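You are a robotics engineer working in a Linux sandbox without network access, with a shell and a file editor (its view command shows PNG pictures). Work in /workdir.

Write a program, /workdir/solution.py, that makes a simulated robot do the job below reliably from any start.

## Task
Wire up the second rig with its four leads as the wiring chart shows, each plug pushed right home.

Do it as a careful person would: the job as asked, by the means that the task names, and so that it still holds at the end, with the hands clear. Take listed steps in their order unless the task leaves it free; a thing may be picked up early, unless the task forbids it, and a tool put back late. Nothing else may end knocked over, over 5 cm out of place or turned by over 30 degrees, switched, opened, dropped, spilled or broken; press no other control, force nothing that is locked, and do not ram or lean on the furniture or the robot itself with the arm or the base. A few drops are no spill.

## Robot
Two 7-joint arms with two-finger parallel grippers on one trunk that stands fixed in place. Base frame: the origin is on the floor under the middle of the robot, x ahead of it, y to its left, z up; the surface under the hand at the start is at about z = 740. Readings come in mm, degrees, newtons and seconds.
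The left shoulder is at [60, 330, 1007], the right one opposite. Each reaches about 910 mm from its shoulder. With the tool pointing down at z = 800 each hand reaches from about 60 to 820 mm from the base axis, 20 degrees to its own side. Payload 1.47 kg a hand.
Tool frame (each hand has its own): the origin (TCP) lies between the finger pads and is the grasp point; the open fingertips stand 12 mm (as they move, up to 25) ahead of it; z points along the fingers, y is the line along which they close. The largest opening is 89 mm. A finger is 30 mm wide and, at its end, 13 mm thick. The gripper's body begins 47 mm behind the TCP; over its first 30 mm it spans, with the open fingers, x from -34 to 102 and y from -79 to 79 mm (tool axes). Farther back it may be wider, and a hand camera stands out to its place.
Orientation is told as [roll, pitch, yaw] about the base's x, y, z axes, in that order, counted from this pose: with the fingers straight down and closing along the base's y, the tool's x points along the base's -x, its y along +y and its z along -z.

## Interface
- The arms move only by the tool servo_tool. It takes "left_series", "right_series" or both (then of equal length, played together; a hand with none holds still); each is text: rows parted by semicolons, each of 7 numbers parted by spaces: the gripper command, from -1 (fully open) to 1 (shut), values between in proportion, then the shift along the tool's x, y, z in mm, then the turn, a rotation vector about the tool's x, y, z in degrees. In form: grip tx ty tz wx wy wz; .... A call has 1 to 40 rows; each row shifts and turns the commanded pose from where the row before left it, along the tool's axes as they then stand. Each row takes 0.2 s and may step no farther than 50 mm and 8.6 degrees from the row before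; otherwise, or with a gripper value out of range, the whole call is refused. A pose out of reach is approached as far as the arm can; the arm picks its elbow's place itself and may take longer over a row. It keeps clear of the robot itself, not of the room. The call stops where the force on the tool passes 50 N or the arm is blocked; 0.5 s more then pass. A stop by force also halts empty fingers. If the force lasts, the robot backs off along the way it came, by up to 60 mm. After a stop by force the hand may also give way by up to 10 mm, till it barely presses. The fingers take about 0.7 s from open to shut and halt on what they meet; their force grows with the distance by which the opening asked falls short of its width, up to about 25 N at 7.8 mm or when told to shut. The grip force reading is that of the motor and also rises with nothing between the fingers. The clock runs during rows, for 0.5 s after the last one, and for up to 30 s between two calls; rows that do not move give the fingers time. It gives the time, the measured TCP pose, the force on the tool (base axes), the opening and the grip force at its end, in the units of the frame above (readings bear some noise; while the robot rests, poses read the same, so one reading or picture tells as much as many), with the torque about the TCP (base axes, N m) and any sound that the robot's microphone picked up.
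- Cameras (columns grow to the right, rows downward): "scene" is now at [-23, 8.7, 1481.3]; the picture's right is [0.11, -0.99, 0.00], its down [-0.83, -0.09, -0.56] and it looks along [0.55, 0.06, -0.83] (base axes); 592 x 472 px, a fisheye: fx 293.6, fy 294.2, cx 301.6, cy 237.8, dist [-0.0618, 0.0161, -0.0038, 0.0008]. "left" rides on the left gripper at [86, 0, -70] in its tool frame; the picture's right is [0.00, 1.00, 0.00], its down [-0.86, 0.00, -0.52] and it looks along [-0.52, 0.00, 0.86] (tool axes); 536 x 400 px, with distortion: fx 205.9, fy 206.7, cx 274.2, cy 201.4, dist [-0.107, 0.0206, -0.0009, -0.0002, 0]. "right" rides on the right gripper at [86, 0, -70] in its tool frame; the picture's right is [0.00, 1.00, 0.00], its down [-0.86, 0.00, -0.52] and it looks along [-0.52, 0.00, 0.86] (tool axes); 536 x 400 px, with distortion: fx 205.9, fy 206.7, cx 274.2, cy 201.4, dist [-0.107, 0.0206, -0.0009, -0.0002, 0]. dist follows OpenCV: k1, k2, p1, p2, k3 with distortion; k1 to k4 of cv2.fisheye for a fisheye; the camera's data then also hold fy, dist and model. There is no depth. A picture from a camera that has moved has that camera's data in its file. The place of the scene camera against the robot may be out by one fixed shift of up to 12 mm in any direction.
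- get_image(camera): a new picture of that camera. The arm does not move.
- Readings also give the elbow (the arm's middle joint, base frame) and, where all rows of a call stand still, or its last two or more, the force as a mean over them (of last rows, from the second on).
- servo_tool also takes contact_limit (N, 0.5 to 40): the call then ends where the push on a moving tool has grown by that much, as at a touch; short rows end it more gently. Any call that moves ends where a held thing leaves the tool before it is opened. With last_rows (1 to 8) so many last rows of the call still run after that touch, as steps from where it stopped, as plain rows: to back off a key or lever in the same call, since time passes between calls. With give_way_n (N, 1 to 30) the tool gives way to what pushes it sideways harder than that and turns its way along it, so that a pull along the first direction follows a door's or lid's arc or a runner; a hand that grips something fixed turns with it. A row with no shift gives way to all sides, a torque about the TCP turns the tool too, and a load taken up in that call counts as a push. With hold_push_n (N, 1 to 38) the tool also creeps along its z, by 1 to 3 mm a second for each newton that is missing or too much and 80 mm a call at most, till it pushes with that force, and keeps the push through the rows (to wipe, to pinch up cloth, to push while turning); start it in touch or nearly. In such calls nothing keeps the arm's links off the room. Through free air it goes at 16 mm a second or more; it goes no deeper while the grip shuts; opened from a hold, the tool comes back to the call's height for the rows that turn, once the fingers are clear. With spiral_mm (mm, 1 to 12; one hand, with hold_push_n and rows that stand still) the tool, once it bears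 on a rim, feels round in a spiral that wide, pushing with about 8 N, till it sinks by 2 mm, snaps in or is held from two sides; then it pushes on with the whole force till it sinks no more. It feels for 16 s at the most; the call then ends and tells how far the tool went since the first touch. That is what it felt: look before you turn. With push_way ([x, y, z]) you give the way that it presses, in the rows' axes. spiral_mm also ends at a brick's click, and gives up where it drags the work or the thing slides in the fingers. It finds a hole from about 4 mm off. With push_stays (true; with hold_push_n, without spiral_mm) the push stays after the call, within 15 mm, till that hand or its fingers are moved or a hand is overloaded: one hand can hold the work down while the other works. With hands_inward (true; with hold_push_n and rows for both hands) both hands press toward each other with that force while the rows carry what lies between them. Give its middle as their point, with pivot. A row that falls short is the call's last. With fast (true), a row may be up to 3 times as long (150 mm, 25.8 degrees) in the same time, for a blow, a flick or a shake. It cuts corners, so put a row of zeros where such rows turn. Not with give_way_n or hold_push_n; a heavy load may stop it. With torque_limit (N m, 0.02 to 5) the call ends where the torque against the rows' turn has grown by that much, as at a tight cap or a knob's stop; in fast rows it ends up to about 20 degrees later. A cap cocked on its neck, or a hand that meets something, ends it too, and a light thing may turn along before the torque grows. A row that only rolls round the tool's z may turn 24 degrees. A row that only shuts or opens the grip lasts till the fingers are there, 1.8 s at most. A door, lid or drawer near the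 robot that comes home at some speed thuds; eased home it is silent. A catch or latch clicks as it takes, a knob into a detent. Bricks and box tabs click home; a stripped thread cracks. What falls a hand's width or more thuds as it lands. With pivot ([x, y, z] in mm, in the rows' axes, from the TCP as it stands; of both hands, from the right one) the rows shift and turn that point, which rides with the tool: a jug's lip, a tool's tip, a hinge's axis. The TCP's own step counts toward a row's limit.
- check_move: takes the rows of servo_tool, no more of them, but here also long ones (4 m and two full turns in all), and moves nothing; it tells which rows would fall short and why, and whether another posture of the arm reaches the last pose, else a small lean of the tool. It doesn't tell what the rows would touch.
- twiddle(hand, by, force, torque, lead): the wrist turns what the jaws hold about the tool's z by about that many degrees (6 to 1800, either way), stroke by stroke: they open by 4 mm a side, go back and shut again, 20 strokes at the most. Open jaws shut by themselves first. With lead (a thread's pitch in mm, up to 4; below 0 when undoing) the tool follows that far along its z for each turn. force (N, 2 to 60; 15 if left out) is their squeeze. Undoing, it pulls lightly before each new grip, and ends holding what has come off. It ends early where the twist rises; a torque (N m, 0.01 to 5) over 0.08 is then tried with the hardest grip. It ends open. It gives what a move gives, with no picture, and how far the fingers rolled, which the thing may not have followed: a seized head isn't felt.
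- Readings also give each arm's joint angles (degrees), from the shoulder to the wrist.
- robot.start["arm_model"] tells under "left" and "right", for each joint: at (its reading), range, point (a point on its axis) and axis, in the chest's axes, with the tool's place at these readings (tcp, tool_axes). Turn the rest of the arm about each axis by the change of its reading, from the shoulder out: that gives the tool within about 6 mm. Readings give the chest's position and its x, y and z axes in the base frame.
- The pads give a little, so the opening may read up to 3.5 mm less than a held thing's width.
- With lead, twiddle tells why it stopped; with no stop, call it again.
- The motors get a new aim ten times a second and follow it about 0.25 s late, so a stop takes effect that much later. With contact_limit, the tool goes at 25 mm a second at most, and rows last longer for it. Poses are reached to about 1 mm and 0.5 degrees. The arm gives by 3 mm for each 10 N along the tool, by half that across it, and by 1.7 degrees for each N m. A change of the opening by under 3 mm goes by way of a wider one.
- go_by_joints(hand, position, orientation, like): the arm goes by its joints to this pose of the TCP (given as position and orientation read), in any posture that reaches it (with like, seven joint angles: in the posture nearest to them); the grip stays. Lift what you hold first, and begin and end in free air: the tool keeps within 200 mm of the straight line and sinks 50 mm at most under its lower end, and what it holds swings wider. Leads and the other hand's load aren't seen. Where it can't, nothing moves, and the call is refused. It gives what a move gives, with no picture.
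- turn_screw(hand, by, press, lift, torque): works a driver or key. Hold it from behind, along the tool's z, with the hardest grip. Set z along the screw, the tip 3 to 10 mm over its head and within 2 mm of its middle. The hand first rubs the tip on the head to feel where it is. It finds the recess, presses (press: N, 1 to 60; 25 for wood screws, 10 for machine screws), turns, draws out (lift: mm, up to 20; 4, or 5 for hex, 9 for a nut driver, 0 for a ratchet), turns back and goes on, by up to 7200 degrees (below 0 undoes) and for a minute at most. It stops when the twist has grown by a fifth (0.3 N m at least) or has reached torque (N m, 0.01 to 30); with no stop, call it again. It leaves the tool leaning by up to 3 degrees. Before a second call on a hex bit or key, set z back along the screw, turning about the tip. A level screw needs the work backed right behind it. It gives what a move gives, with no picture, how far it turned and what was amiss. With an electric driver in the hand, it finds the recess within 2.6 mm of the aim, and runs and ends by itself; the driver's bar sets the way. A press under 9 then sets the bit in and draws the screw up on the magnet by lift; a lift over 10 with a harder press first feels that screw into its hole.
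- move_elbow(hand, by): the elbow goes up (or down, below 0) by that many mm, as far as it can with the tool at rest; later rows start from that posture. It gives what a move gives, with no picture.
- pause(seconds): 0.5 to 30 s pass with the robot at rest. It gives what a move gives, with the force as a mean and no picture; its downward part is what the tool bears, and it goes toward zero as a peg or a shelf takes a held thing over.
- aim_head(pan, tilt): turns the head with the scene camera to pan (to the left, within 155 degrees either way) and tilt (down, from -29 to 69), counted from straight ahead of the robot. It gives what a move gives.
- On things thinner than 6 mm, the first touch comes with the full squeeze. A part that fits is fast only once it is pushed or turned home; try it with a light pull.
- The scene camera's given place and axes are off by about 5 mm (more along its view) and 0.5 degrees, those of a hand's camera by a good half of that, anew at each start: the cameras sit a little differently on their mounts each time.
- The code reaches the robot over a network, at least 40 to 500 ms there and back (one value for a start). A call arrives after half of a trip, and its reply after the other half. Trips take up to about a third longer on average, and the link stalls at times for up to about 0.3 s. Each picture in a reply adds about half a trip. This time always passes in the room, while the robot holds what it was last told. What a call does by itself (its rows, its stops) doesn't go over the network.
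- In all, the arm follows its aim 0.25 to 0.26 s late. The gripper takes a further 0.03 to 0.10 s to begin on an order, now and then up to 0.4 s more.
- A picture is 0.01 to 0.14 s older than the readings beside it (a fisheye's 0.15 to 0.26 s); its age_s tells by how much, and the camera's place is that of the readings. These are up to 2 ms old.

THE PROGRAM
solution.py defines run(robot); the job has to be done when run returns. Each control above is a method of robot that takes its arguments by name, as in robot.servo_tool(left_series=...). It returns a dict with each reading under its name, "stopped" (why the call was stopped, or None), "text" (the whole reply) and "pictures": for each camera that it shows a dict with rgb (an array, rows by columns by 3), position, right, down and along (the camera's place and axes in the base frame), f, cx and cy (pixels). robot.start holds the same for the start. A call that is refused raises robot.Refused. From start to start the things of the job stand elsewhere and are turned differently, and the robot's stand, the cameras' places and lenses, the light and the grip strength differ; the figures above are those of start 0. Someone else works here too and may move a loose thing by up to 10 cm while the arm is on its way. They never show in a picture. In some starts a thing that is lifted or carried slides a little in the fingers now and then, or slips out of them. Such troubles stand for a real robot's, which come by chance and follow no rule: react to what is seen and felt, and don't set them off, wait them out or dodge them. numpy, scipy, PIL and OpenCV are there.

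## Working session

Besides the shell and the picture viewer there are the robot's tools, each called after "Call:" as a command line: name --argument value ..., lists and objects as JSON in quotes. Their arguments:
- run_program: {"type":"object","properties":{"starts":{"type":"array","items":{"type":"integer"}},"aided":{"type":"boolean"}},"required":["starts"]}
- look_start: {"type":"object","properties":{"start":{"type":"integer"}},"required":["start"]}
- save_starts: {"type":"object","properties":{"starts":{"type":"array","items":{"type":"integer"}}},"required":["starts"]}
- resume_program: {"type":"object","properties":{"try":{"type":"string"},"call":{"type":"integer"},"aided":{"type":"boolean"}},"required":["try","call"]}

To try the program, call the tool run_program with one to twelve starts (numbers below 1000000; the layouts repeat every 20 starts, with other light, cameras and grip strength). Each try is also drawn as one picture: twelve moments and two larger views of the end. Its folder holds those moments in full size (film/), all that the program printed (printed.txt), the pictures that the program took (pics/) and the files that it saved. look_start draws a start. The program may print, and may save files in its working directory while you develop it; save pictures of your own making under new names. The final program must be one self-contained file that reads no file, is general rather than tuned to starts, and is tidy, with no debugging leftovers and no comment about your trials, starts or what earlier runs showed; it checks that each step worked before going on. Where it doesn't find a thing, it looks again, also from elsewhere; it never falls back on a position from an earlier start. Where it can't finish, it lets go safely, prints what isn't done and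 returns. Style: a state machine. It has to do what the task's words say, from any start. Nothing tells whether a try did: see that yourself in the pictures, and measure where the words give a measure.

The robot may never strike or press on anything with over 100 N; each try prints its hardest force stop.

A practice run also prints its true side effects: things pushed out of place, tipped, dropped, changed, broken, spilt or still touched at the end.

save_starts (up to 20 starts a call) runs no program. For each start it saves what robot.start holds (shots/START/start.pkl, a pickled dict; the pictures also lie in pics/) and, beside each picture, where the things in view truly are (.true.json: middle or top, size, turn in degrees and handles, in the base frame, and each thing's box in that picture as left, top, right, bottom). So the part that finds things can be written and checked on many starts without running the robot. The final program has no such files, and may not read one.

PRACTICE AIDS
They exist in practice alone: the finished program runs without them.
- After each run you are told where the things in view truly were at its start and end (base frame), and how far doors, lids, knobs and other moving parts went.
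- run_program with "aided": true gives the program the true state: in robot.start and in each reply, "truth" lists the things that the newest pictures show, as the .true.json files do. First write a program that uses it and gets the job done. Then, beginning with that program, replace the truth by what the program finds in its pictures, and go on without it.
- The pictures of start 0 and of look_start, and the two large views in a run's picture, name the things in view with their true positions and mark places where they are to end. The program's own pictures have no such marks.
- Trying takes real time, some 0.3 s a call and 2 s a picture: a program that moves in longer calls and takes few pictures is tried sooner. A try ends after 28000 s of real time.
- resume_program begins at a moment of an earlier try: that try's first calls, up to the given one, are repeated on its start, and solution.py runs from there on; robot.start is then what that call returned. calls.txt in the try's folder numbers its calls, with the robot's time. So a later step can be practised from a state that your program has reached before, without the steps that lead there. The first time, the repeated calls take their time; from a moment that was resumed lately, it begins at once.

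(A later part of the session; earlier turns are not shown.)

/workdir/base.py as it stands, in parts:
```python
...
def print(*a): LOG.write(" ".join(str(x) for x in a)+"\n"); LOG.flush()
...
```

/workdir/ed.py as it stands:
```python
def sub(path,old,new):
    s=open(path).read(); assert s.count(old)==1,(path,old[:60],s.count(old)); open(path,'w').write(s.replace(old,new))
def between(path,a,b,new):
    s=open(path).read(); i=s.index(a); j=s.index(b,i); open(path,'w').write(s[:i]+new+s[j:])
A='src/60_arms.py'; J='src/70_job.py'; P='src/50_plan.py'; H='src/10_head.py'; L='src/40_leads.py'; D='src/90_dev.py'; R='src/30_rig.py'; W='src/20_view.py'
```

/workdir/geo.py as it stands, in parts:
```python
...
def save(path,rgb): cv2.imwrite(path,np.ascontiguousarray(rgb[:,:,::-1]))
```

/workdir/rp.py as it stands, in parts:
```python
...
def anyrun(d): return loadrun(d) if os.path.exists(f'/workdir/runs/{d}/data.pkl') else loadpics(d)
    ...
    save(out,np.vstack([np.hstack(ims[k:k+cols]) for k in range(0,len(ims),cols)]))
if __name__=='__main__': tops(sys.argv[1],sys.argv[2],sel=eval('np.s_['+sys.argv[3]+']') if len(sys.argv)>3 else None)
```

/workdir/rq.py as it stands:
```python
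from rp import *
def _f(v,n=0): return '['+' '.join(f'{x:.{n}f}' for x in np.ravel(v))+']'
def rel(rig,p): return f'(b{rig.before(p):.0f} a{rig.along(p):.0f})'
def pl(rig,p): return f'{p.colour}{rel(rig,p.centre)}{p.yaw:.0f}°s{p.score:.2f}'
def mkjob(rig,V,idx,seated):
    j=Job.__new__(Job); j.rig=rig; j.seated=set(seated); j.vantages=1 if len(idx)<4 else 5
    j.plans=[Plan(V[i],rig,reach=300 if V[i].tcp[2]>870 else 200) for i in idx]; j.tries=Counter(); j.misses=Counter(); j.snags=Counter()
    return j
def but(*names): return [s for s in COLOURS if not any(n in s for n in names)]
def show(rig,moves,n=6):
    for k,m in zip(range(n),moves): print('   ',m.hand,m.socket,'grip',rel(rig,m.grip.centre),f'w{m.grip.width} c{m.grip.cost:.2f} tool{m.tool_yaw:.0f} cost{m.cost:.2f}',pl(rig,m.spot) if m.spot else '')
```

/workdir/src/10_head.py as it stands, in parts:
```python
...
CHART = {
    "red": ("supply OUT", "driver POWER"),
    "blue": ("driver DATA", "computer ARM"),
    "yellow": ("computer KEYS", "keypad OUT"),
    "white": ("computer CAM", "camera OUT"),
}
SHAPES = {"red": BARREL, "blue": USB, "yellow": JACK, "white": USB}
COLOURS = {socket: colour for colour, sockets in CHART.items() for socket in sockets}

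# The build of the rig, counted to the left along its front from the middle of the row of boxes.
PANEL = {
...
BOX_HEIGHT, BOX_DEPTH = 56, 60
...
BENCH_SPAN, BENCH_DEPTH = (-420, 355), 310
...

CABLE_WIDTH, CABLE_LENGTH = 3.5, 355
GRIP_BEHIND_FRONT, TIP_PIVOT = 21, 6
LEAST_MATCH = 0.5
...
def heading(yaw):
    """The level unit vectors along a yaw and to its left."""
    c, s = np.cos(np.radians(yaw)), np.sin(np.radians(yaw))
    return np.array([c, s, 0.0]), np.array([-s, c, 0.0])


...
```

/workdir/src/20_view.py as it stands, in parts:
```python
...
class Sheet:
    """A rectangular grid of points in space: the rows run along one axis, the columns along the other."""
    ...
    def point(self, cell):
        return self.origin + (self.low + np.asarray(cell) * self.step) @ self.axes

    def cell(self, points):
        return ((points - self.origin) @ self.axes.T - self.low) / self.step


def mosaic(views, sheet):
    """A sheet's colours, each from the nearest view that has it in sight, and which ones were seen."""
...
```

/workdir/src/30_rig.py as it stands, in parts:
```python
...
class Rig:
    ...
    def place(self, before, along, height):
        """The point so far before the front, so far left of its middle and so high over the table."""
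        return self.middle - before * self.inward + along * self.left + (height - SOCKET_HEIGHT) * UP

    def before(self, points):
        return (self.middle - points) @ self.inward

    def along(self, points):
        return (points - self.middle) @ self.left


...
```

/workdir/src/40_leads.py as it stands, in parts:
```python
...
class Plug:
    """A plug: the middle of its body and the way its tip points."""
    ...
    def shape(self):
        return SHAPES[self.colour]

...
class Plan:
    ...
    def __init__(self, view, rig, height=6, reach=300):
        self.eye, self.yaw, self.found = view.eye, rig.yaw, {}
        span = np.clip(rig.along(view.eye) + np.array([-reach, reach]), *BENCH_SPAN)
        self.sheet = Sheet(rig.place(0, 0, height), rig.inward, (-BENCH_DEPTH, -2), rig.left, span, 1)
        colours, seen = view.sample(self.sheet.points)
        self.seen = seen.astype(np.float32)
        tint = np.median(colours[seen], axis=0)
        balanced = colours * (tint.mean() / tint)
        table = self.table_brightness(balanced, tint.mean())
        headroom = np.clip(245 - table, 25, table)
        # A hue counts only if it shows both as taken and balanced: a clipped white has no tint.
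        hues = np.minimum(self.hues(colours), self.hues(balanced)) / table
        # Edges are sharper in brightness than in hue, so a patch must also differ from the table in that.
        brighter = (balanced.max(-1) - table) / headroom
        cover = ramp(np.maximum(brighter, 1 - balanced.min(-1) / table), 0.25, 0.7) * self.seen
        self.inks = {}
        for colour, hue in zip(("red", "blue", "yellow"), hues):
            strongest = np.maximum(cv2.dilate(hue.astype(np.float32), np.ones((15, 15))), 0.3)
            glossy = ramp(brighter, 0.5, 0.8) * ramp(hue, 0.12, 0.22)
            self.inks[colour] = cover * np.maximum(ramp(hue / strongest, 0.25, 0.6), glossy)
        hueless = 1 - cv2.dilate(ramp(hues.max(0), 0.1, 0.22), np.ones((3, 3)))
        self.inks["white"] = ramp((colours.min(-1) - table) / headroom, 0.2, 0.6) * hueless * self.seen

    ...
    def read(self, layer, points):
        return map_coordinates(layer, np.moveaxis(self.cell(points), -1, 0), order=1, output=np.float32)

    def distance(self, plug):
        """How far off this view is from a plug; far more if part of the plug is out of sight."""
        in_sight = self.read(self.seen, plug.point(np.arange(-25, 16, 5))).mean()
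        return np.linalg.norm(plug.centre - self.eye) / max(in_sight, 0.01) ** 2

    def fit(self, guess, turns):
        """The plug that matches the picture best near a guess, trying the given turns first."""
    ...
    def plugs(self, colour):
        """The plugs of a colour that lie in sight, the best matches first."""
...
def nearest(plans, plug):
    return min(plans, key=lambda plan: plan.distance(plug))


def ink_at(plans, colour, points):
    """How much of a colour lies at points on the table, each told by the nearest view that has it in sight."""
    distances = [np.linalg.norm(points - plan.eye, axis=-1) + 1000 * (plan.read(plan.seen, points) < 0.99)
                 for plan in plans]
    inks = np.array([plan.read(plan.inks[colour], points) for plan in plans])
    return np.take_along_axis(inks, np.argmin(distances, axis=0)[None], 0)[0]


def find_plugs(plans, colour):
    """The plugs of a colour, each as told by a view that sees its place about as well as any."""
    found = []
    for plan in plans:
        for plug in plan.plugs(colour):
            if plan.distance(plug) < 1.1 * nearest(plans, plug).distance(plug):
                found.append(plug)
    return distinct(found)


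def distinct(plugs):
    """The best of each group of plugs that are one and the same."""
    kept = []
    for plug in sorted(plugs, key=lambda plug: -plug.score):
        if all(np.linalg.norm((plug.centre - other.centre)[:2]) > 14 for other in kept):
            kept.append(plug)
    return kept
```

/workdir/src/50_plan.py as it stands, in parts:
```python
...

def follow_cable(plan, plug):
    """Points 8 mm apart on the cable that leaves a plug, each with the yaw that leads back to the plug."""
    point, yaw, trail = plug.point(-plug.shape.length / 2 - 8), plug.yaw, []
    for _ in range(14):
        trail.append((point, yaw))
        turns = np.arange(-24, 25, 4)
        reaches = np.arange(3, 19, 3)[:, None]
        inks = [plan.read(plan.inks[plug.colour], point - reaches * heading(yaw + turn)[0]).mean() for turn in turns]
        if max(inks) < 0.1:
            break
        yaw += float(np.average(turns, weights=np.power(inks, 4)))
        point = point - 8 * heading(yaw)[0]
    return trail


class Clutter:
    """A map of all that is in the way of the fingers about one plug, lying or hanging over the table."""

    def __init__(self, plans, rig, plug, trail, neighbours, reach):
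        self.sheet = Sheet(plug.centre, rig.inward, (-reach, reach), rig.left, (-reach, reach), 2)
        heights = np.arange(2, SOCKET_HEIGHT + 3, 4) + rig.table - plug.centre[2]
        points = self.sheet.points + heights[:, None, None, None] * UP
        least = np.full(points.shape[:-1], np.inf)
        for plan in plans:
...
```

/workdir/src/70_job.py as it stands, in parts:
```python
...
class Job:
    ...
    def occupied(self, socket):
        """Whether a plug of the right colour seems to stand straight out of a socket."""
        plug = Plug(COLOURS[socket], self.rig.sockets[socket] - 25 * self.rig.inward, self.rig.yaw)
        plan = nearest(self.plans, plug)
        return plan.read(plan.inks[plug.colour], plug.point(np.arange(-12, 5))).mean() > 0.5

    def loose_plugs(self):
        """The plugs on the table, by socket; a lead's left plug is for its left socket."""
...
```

View /workdir/v/a.png

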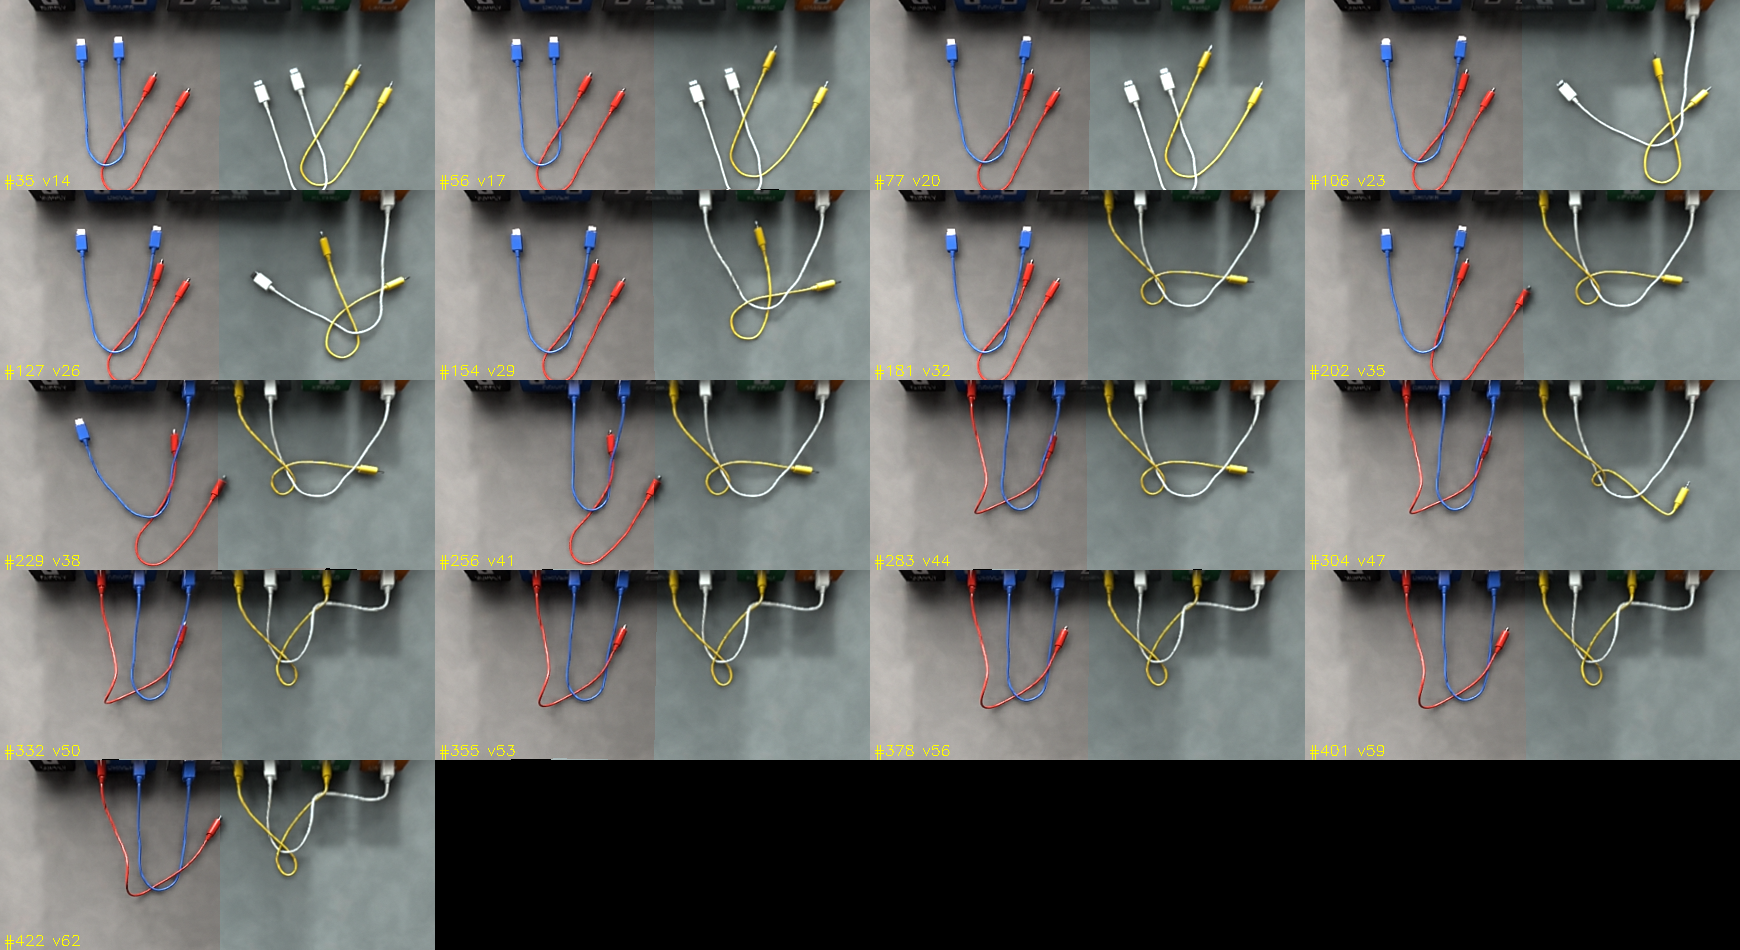

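View /workdir/v/b.png

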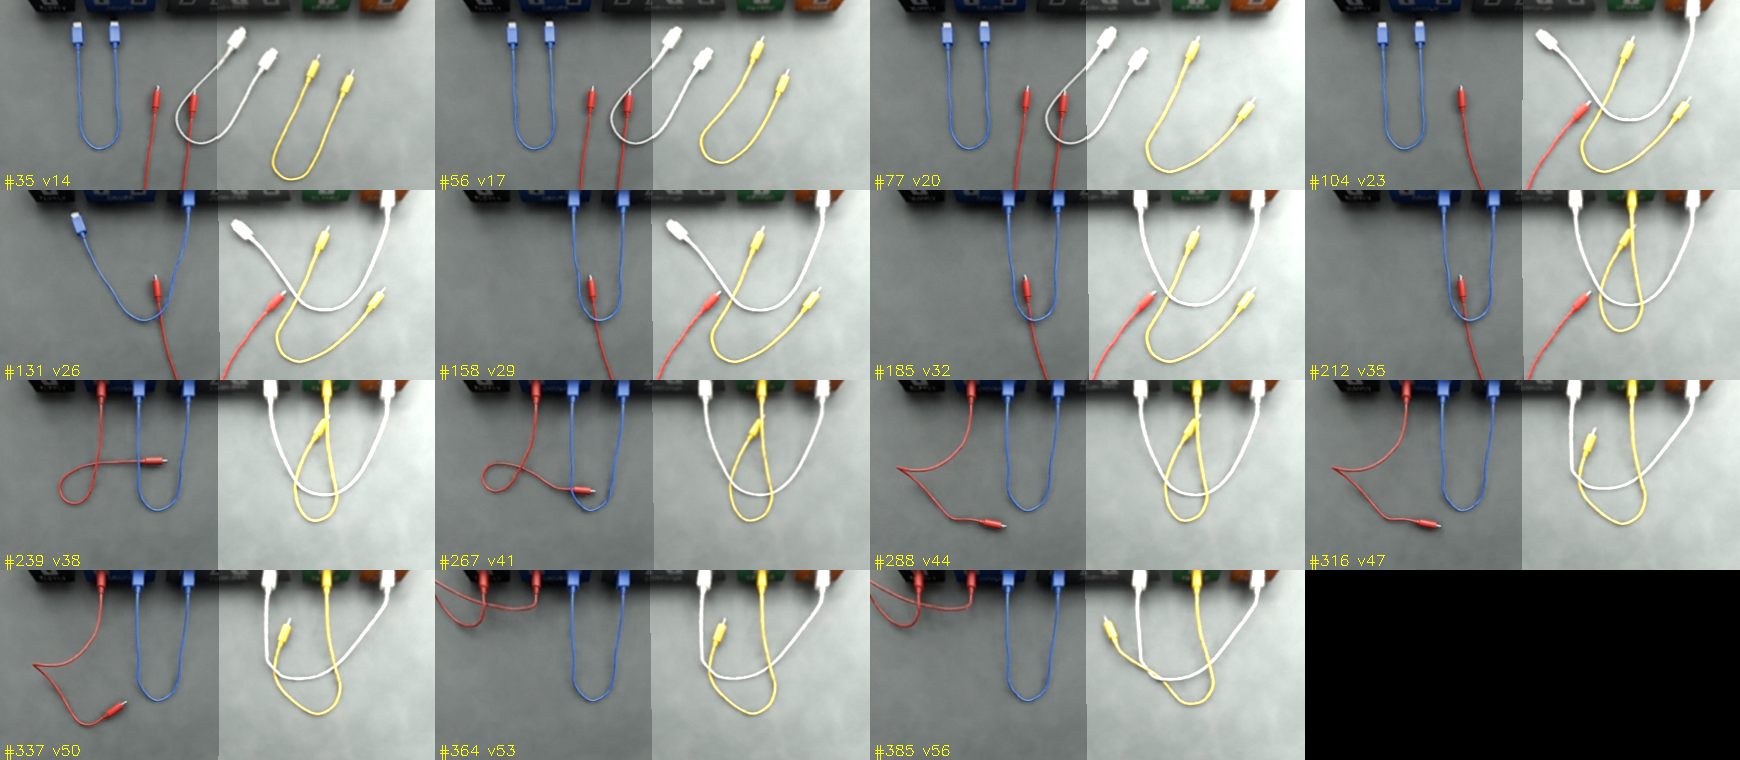

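View /workdir/v/c.png

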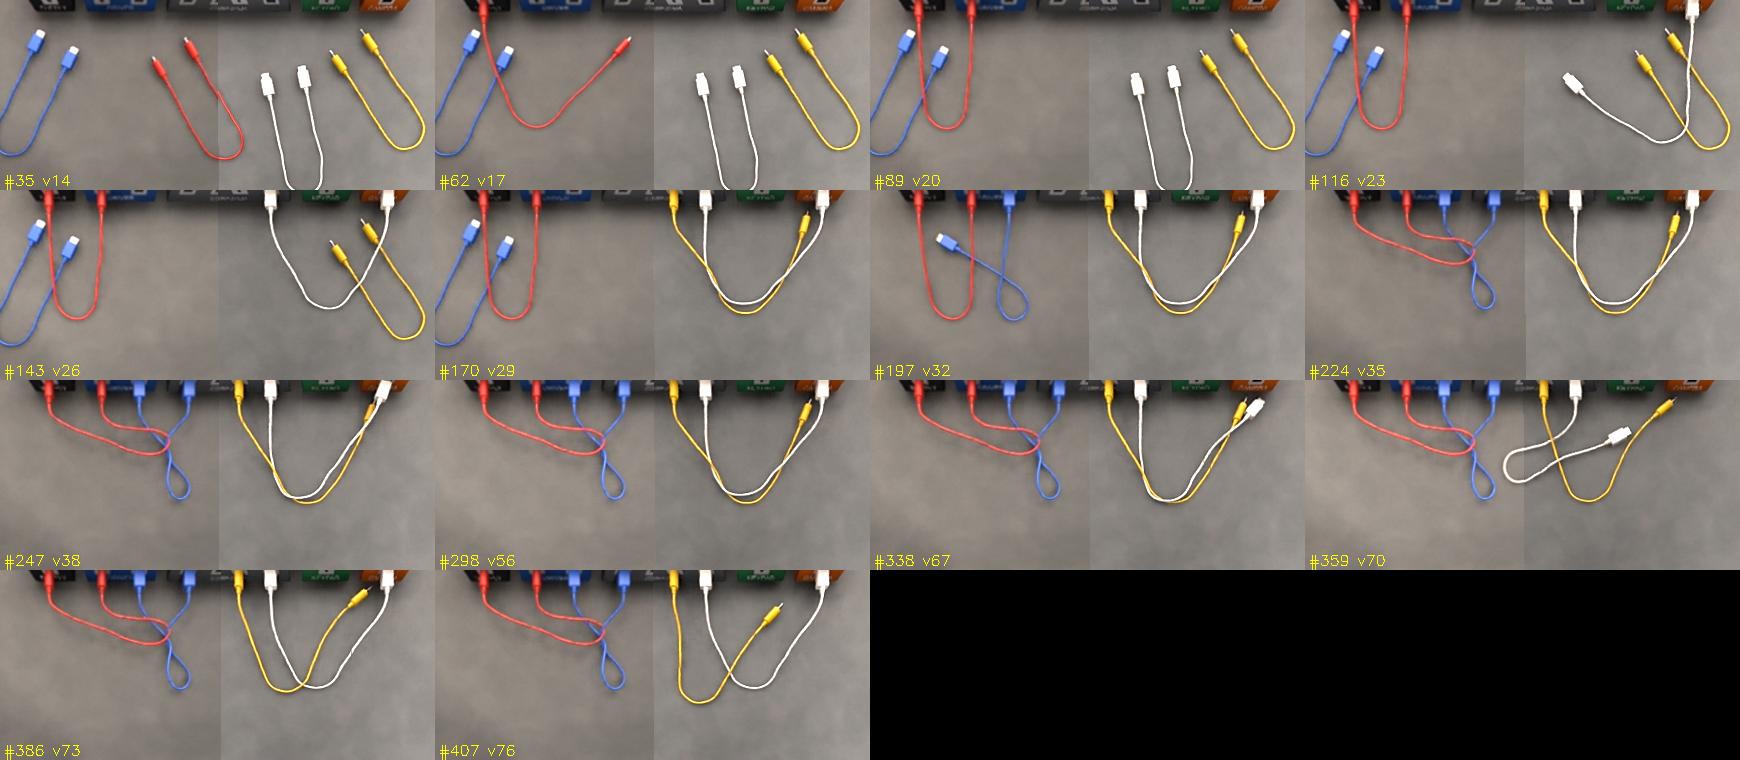

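View /workdir/v/d.png

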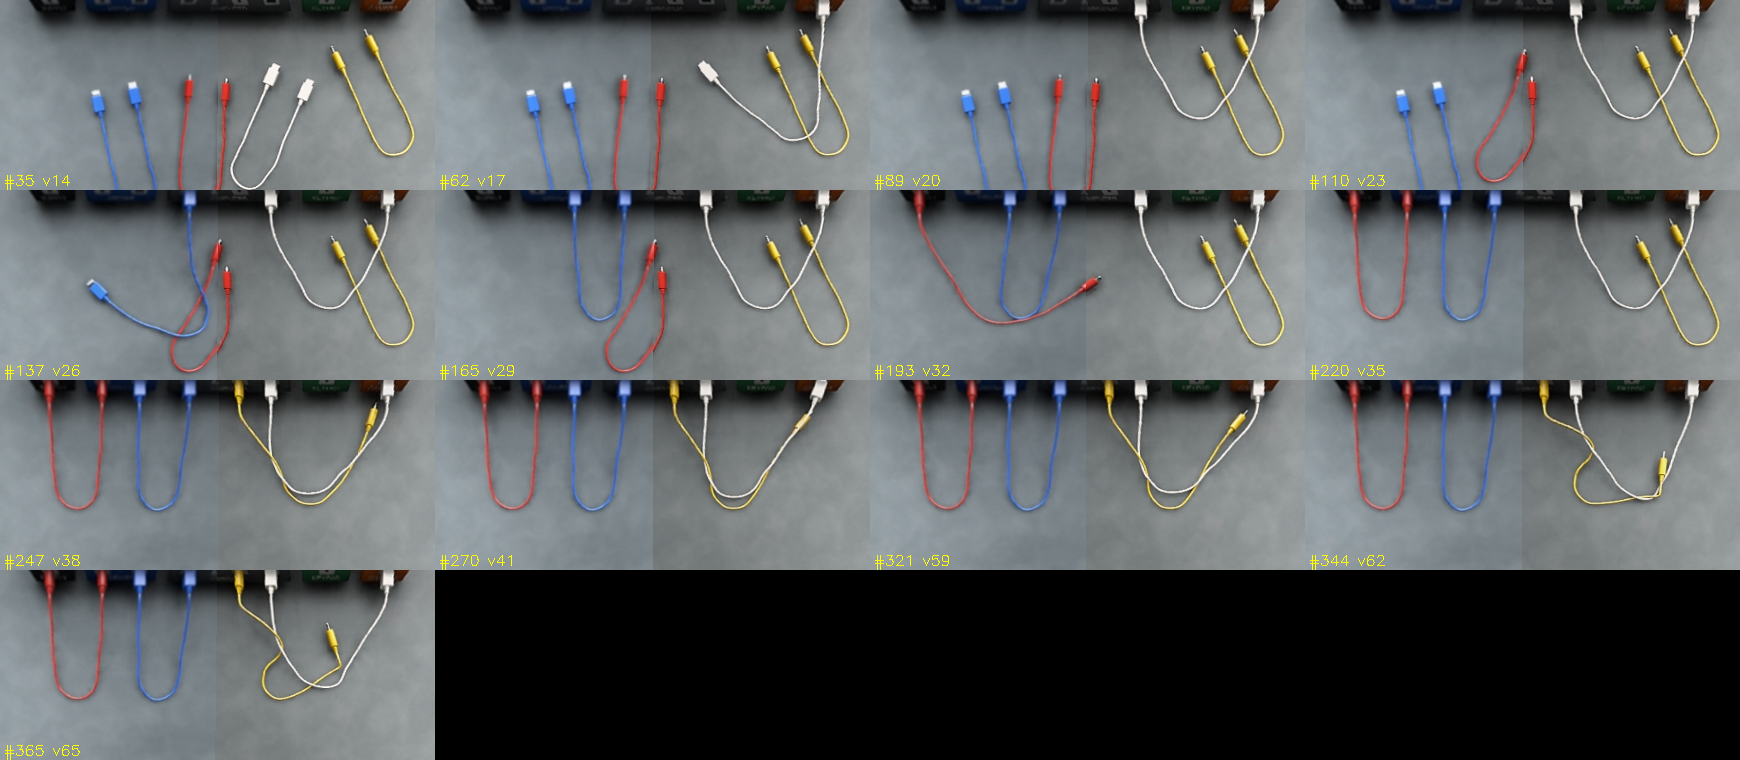

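View /workdir/v/e.png

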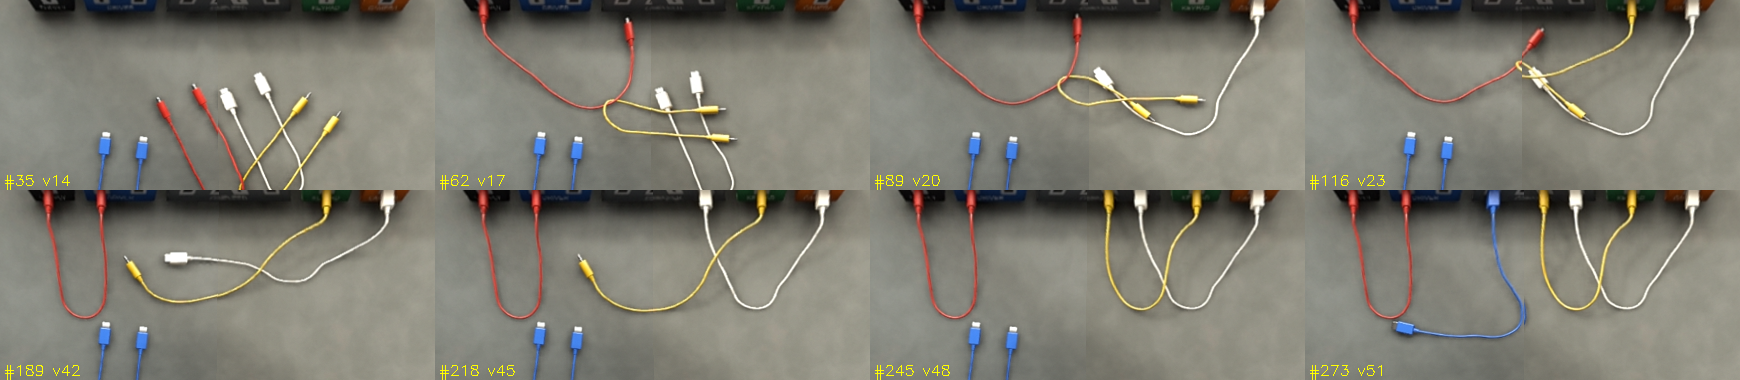

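```bash
cd /workdir && cp -r src src_v1 && cat > e50.py <<'EOF'
from ed import *
sub(H,'''    return np.array([c, s, 0.0]), np.array([-s, c, 0.0])
''','''    return np.stack([c, s, 0 * c], -1), np.stack([-s, c, 0 * c], -1)


def bearing(vectors):
    return np.degrees(np.arctan2(vectors[..., 1], vectors[..., 0]))
''')
sub(H,'CABLE_WIDTH, CABLE_LENGTH = 3.5, 355','CABLE_WIDTH, CABLE_LENGTH, LINK = 3.5, 355, 8')
sub(H,'''COLOURS = {socket: colour for colour, sockets in CHART.items() for socket in sockets}
''','''COLOURS = {socket: colour for colour, sockets in CHART.items() for socket in sockets}
TWINS = {socket: twin for sockets in CHART.values() for socket, twin in (sockets, sockets[::-1])}
''')
sub(L,'''        self.seen = seen.astype(np.float32)
''','''        # From a camera over or behind them, the boxes hide a strip of the table.
        strip = -rig.before(view.eye) * (BOX_HEIGHT - height) / (view.eye[2] - rig.table - BOX_HEIGHT)
        seen &= rig.before(self.sheet.points) > strip + 3
        self.seen = seen.astype(np.float32)
''')
between(L,'def find_plugs(','def distinct(','''def find_plugs(plans, colour):
    """The plugs of a colour, each as told by a view that sees its place about as well as any."""
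    found = []
    for plan in plans:
        for plug in plan.plugs(colour):
            best = nearest(plans, plug)
            found.append(plug if plan.distance(plug) < 1.1 * best.distance(plug) else best.fit(plug, [0]))
    return distinct(plug for plug in found if plug.score > LEAST_MATCH)


''')
s=open(L).read().rstrip('\n')+'''


def seated_plug(rig, socket):
    return Plug(COLOURS[socket], rig.sockets[socket] - SHAPES[COLOURS[socket]].length / 2 * rig.inward, rig.yaw)


def follow_cable(plans, rig, plug):
    """Points a link apart on the cable that leaves a plug, as far as it shows: the best of many courses."""
    sheet = Sheet(rig.place(0, 0, 3), rig.inward, (-BENCH_DEPTH, -2), rig.left, BENCH_SPAN, 1.5)
    ink = cv2.GaussianBlur(ink_at(plans, plug.colour, sheet.points), (0, 0), 1.2)
    ink /= np.maximum(cv2.dilate(ink, np.ones((5, 5))), 0.5)
    eye, rear = nearest(plans, plug).eye, plug.point(-plug.shape.length / 2 - LINK)
    courses = (eye + (rear - eye) * (sheet.origin[2] - eye[2]) / (rear[2] - eye[2]))[None, None]
    yaws, scores, turns = np.array([plug.yaw]), np.zeros(1), np.array([-54, -36, -22, -12, -5, 0, 5, 12, 22, 36, 54])
    best = (0.0, courses[0])
    for _ in range(CABLE_LENGTH // LINK):
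        parents = np.repeat(np.arange(len(courses)), len(turns))
        yaws, steps = (yaws[:, None] + turns).ravel(), -LINK * heading(yaws[:, None] + turns)[0].reshape(-1, 3)
        ends = courses[parents, -1] + steps
        shown = map_coordinates(ink, sheet.cell(np.array([ends - steps / 2, ends])).T, order=1).mean(-1)
        retraced = (np.linalg.norm(courses[parents, :-2] - ends[:, None], axis=-1) < 0.7 * LINK).any(-1)
        scores = (scores[:, None] - 0.3 - (turns / 55) ** 2).ravel() + shown * np.where(retraced, 0.3, 1)
        # Of the courses that end alike, only the best goes on.
        order = np.argsort(-scores)
        kinds = np.round(np.column_stack([ends[order, :2] / 2.5, yaws[order] / 12]))
        kept = order[np.sort(np.unique(kinds, axis=0, return_index=True)[1])[:150]]
        courses = np.concatenate([courses[parents[kept]], ends[kept, None]], axis=1)
        yaws, scores = yaws[kept], scores[kept]
        best = max(best, (scores[0], courses[0]), key=lambda pair: pair[0])
    return best[1]
'''
open(L,'w').write(s+'\n\n')
between(P,'def follow_cable(','class Clutter','')
EOF
python3 e50.py && cat > t42.py <<'EOF'
from rq import *
import glob,os
def states(d):
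    rig,V=anyrun(d)
    for i in range(len(V)-1):
        if 960<V[i].tcp[2]<980 and V[i+1].tcp[2]>960 and V[i+1].n==V[i].n+1:
            j=mkjob(rig,V,[i,i+1],[]); j.seated={s for s in COLOURS if j.occupied(s)}
            yield rig,V,i,j
if __name__=='__main__':
  bad=[];n=0;T=0
  for d in sys.argv[1:]:
    seen=set()
    for rig,V,i,j in states(d):
        pairs=j.loose_plugs(); ends={**{s:seated_plug(rig,s) for s in j.seated},**pairs}
        for s,p in ends.items():
            if TWINS[s] not in ends: continue
            key=(s,tuple(np.round(p.centre/6)),tuple(np.round(ends[TWINS[s]].centre/6)))
            if key in seen: continue
            seen.add(key); t0=time.time(); t=follow_cable(j.plans,rig,p); T+=time.time()-t0; n+=1
            miss=np.linalg.norm((t[-8:]-ends[TWINS[s]].point(-21))[:,:2],axis=1).min()
            if miss>28 and rig.before(t).max()<292:
                sh=Sheet(rig.place(0,rig.along(t.mean(0)),6),-rig.inward,(-15,310),-rig.left,(-170,170),1/.62)
                c,sn=mosaic(V[i:i+2],sh); c=np.ascontiguousarray(np.clip(c*130/np.median(c[sn]),0,255).astype(np.uint8))
                for q in sh.cell(t): cv2.circle(c,(round(q[1]),round(q[0])),1,(0,255,0),-1)
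                cv2.putText(c,f'{d[9:]} v{i} {s[-5:]}',(3,c.shape[0]-5),0,.4,(255,255,0),1); bad.append(c)
  print(n,'traces',len(bad),'bad',T/n); bad=bad[:32]; bad+=[bad[0]*0]*(-len(bad)%8)
  save('v/a.png',np.vstack([np.hstack(bad[k:k+8]) for k in range(0,len(bad),8)]))
EOF
time python3 t42.py $(cd runs; ls -d 028_*)
```

```text
478 traces 33 bad 0.18648400965096062
real	5m40.645s
user	4m59.461s
sys	0m45.197s
```

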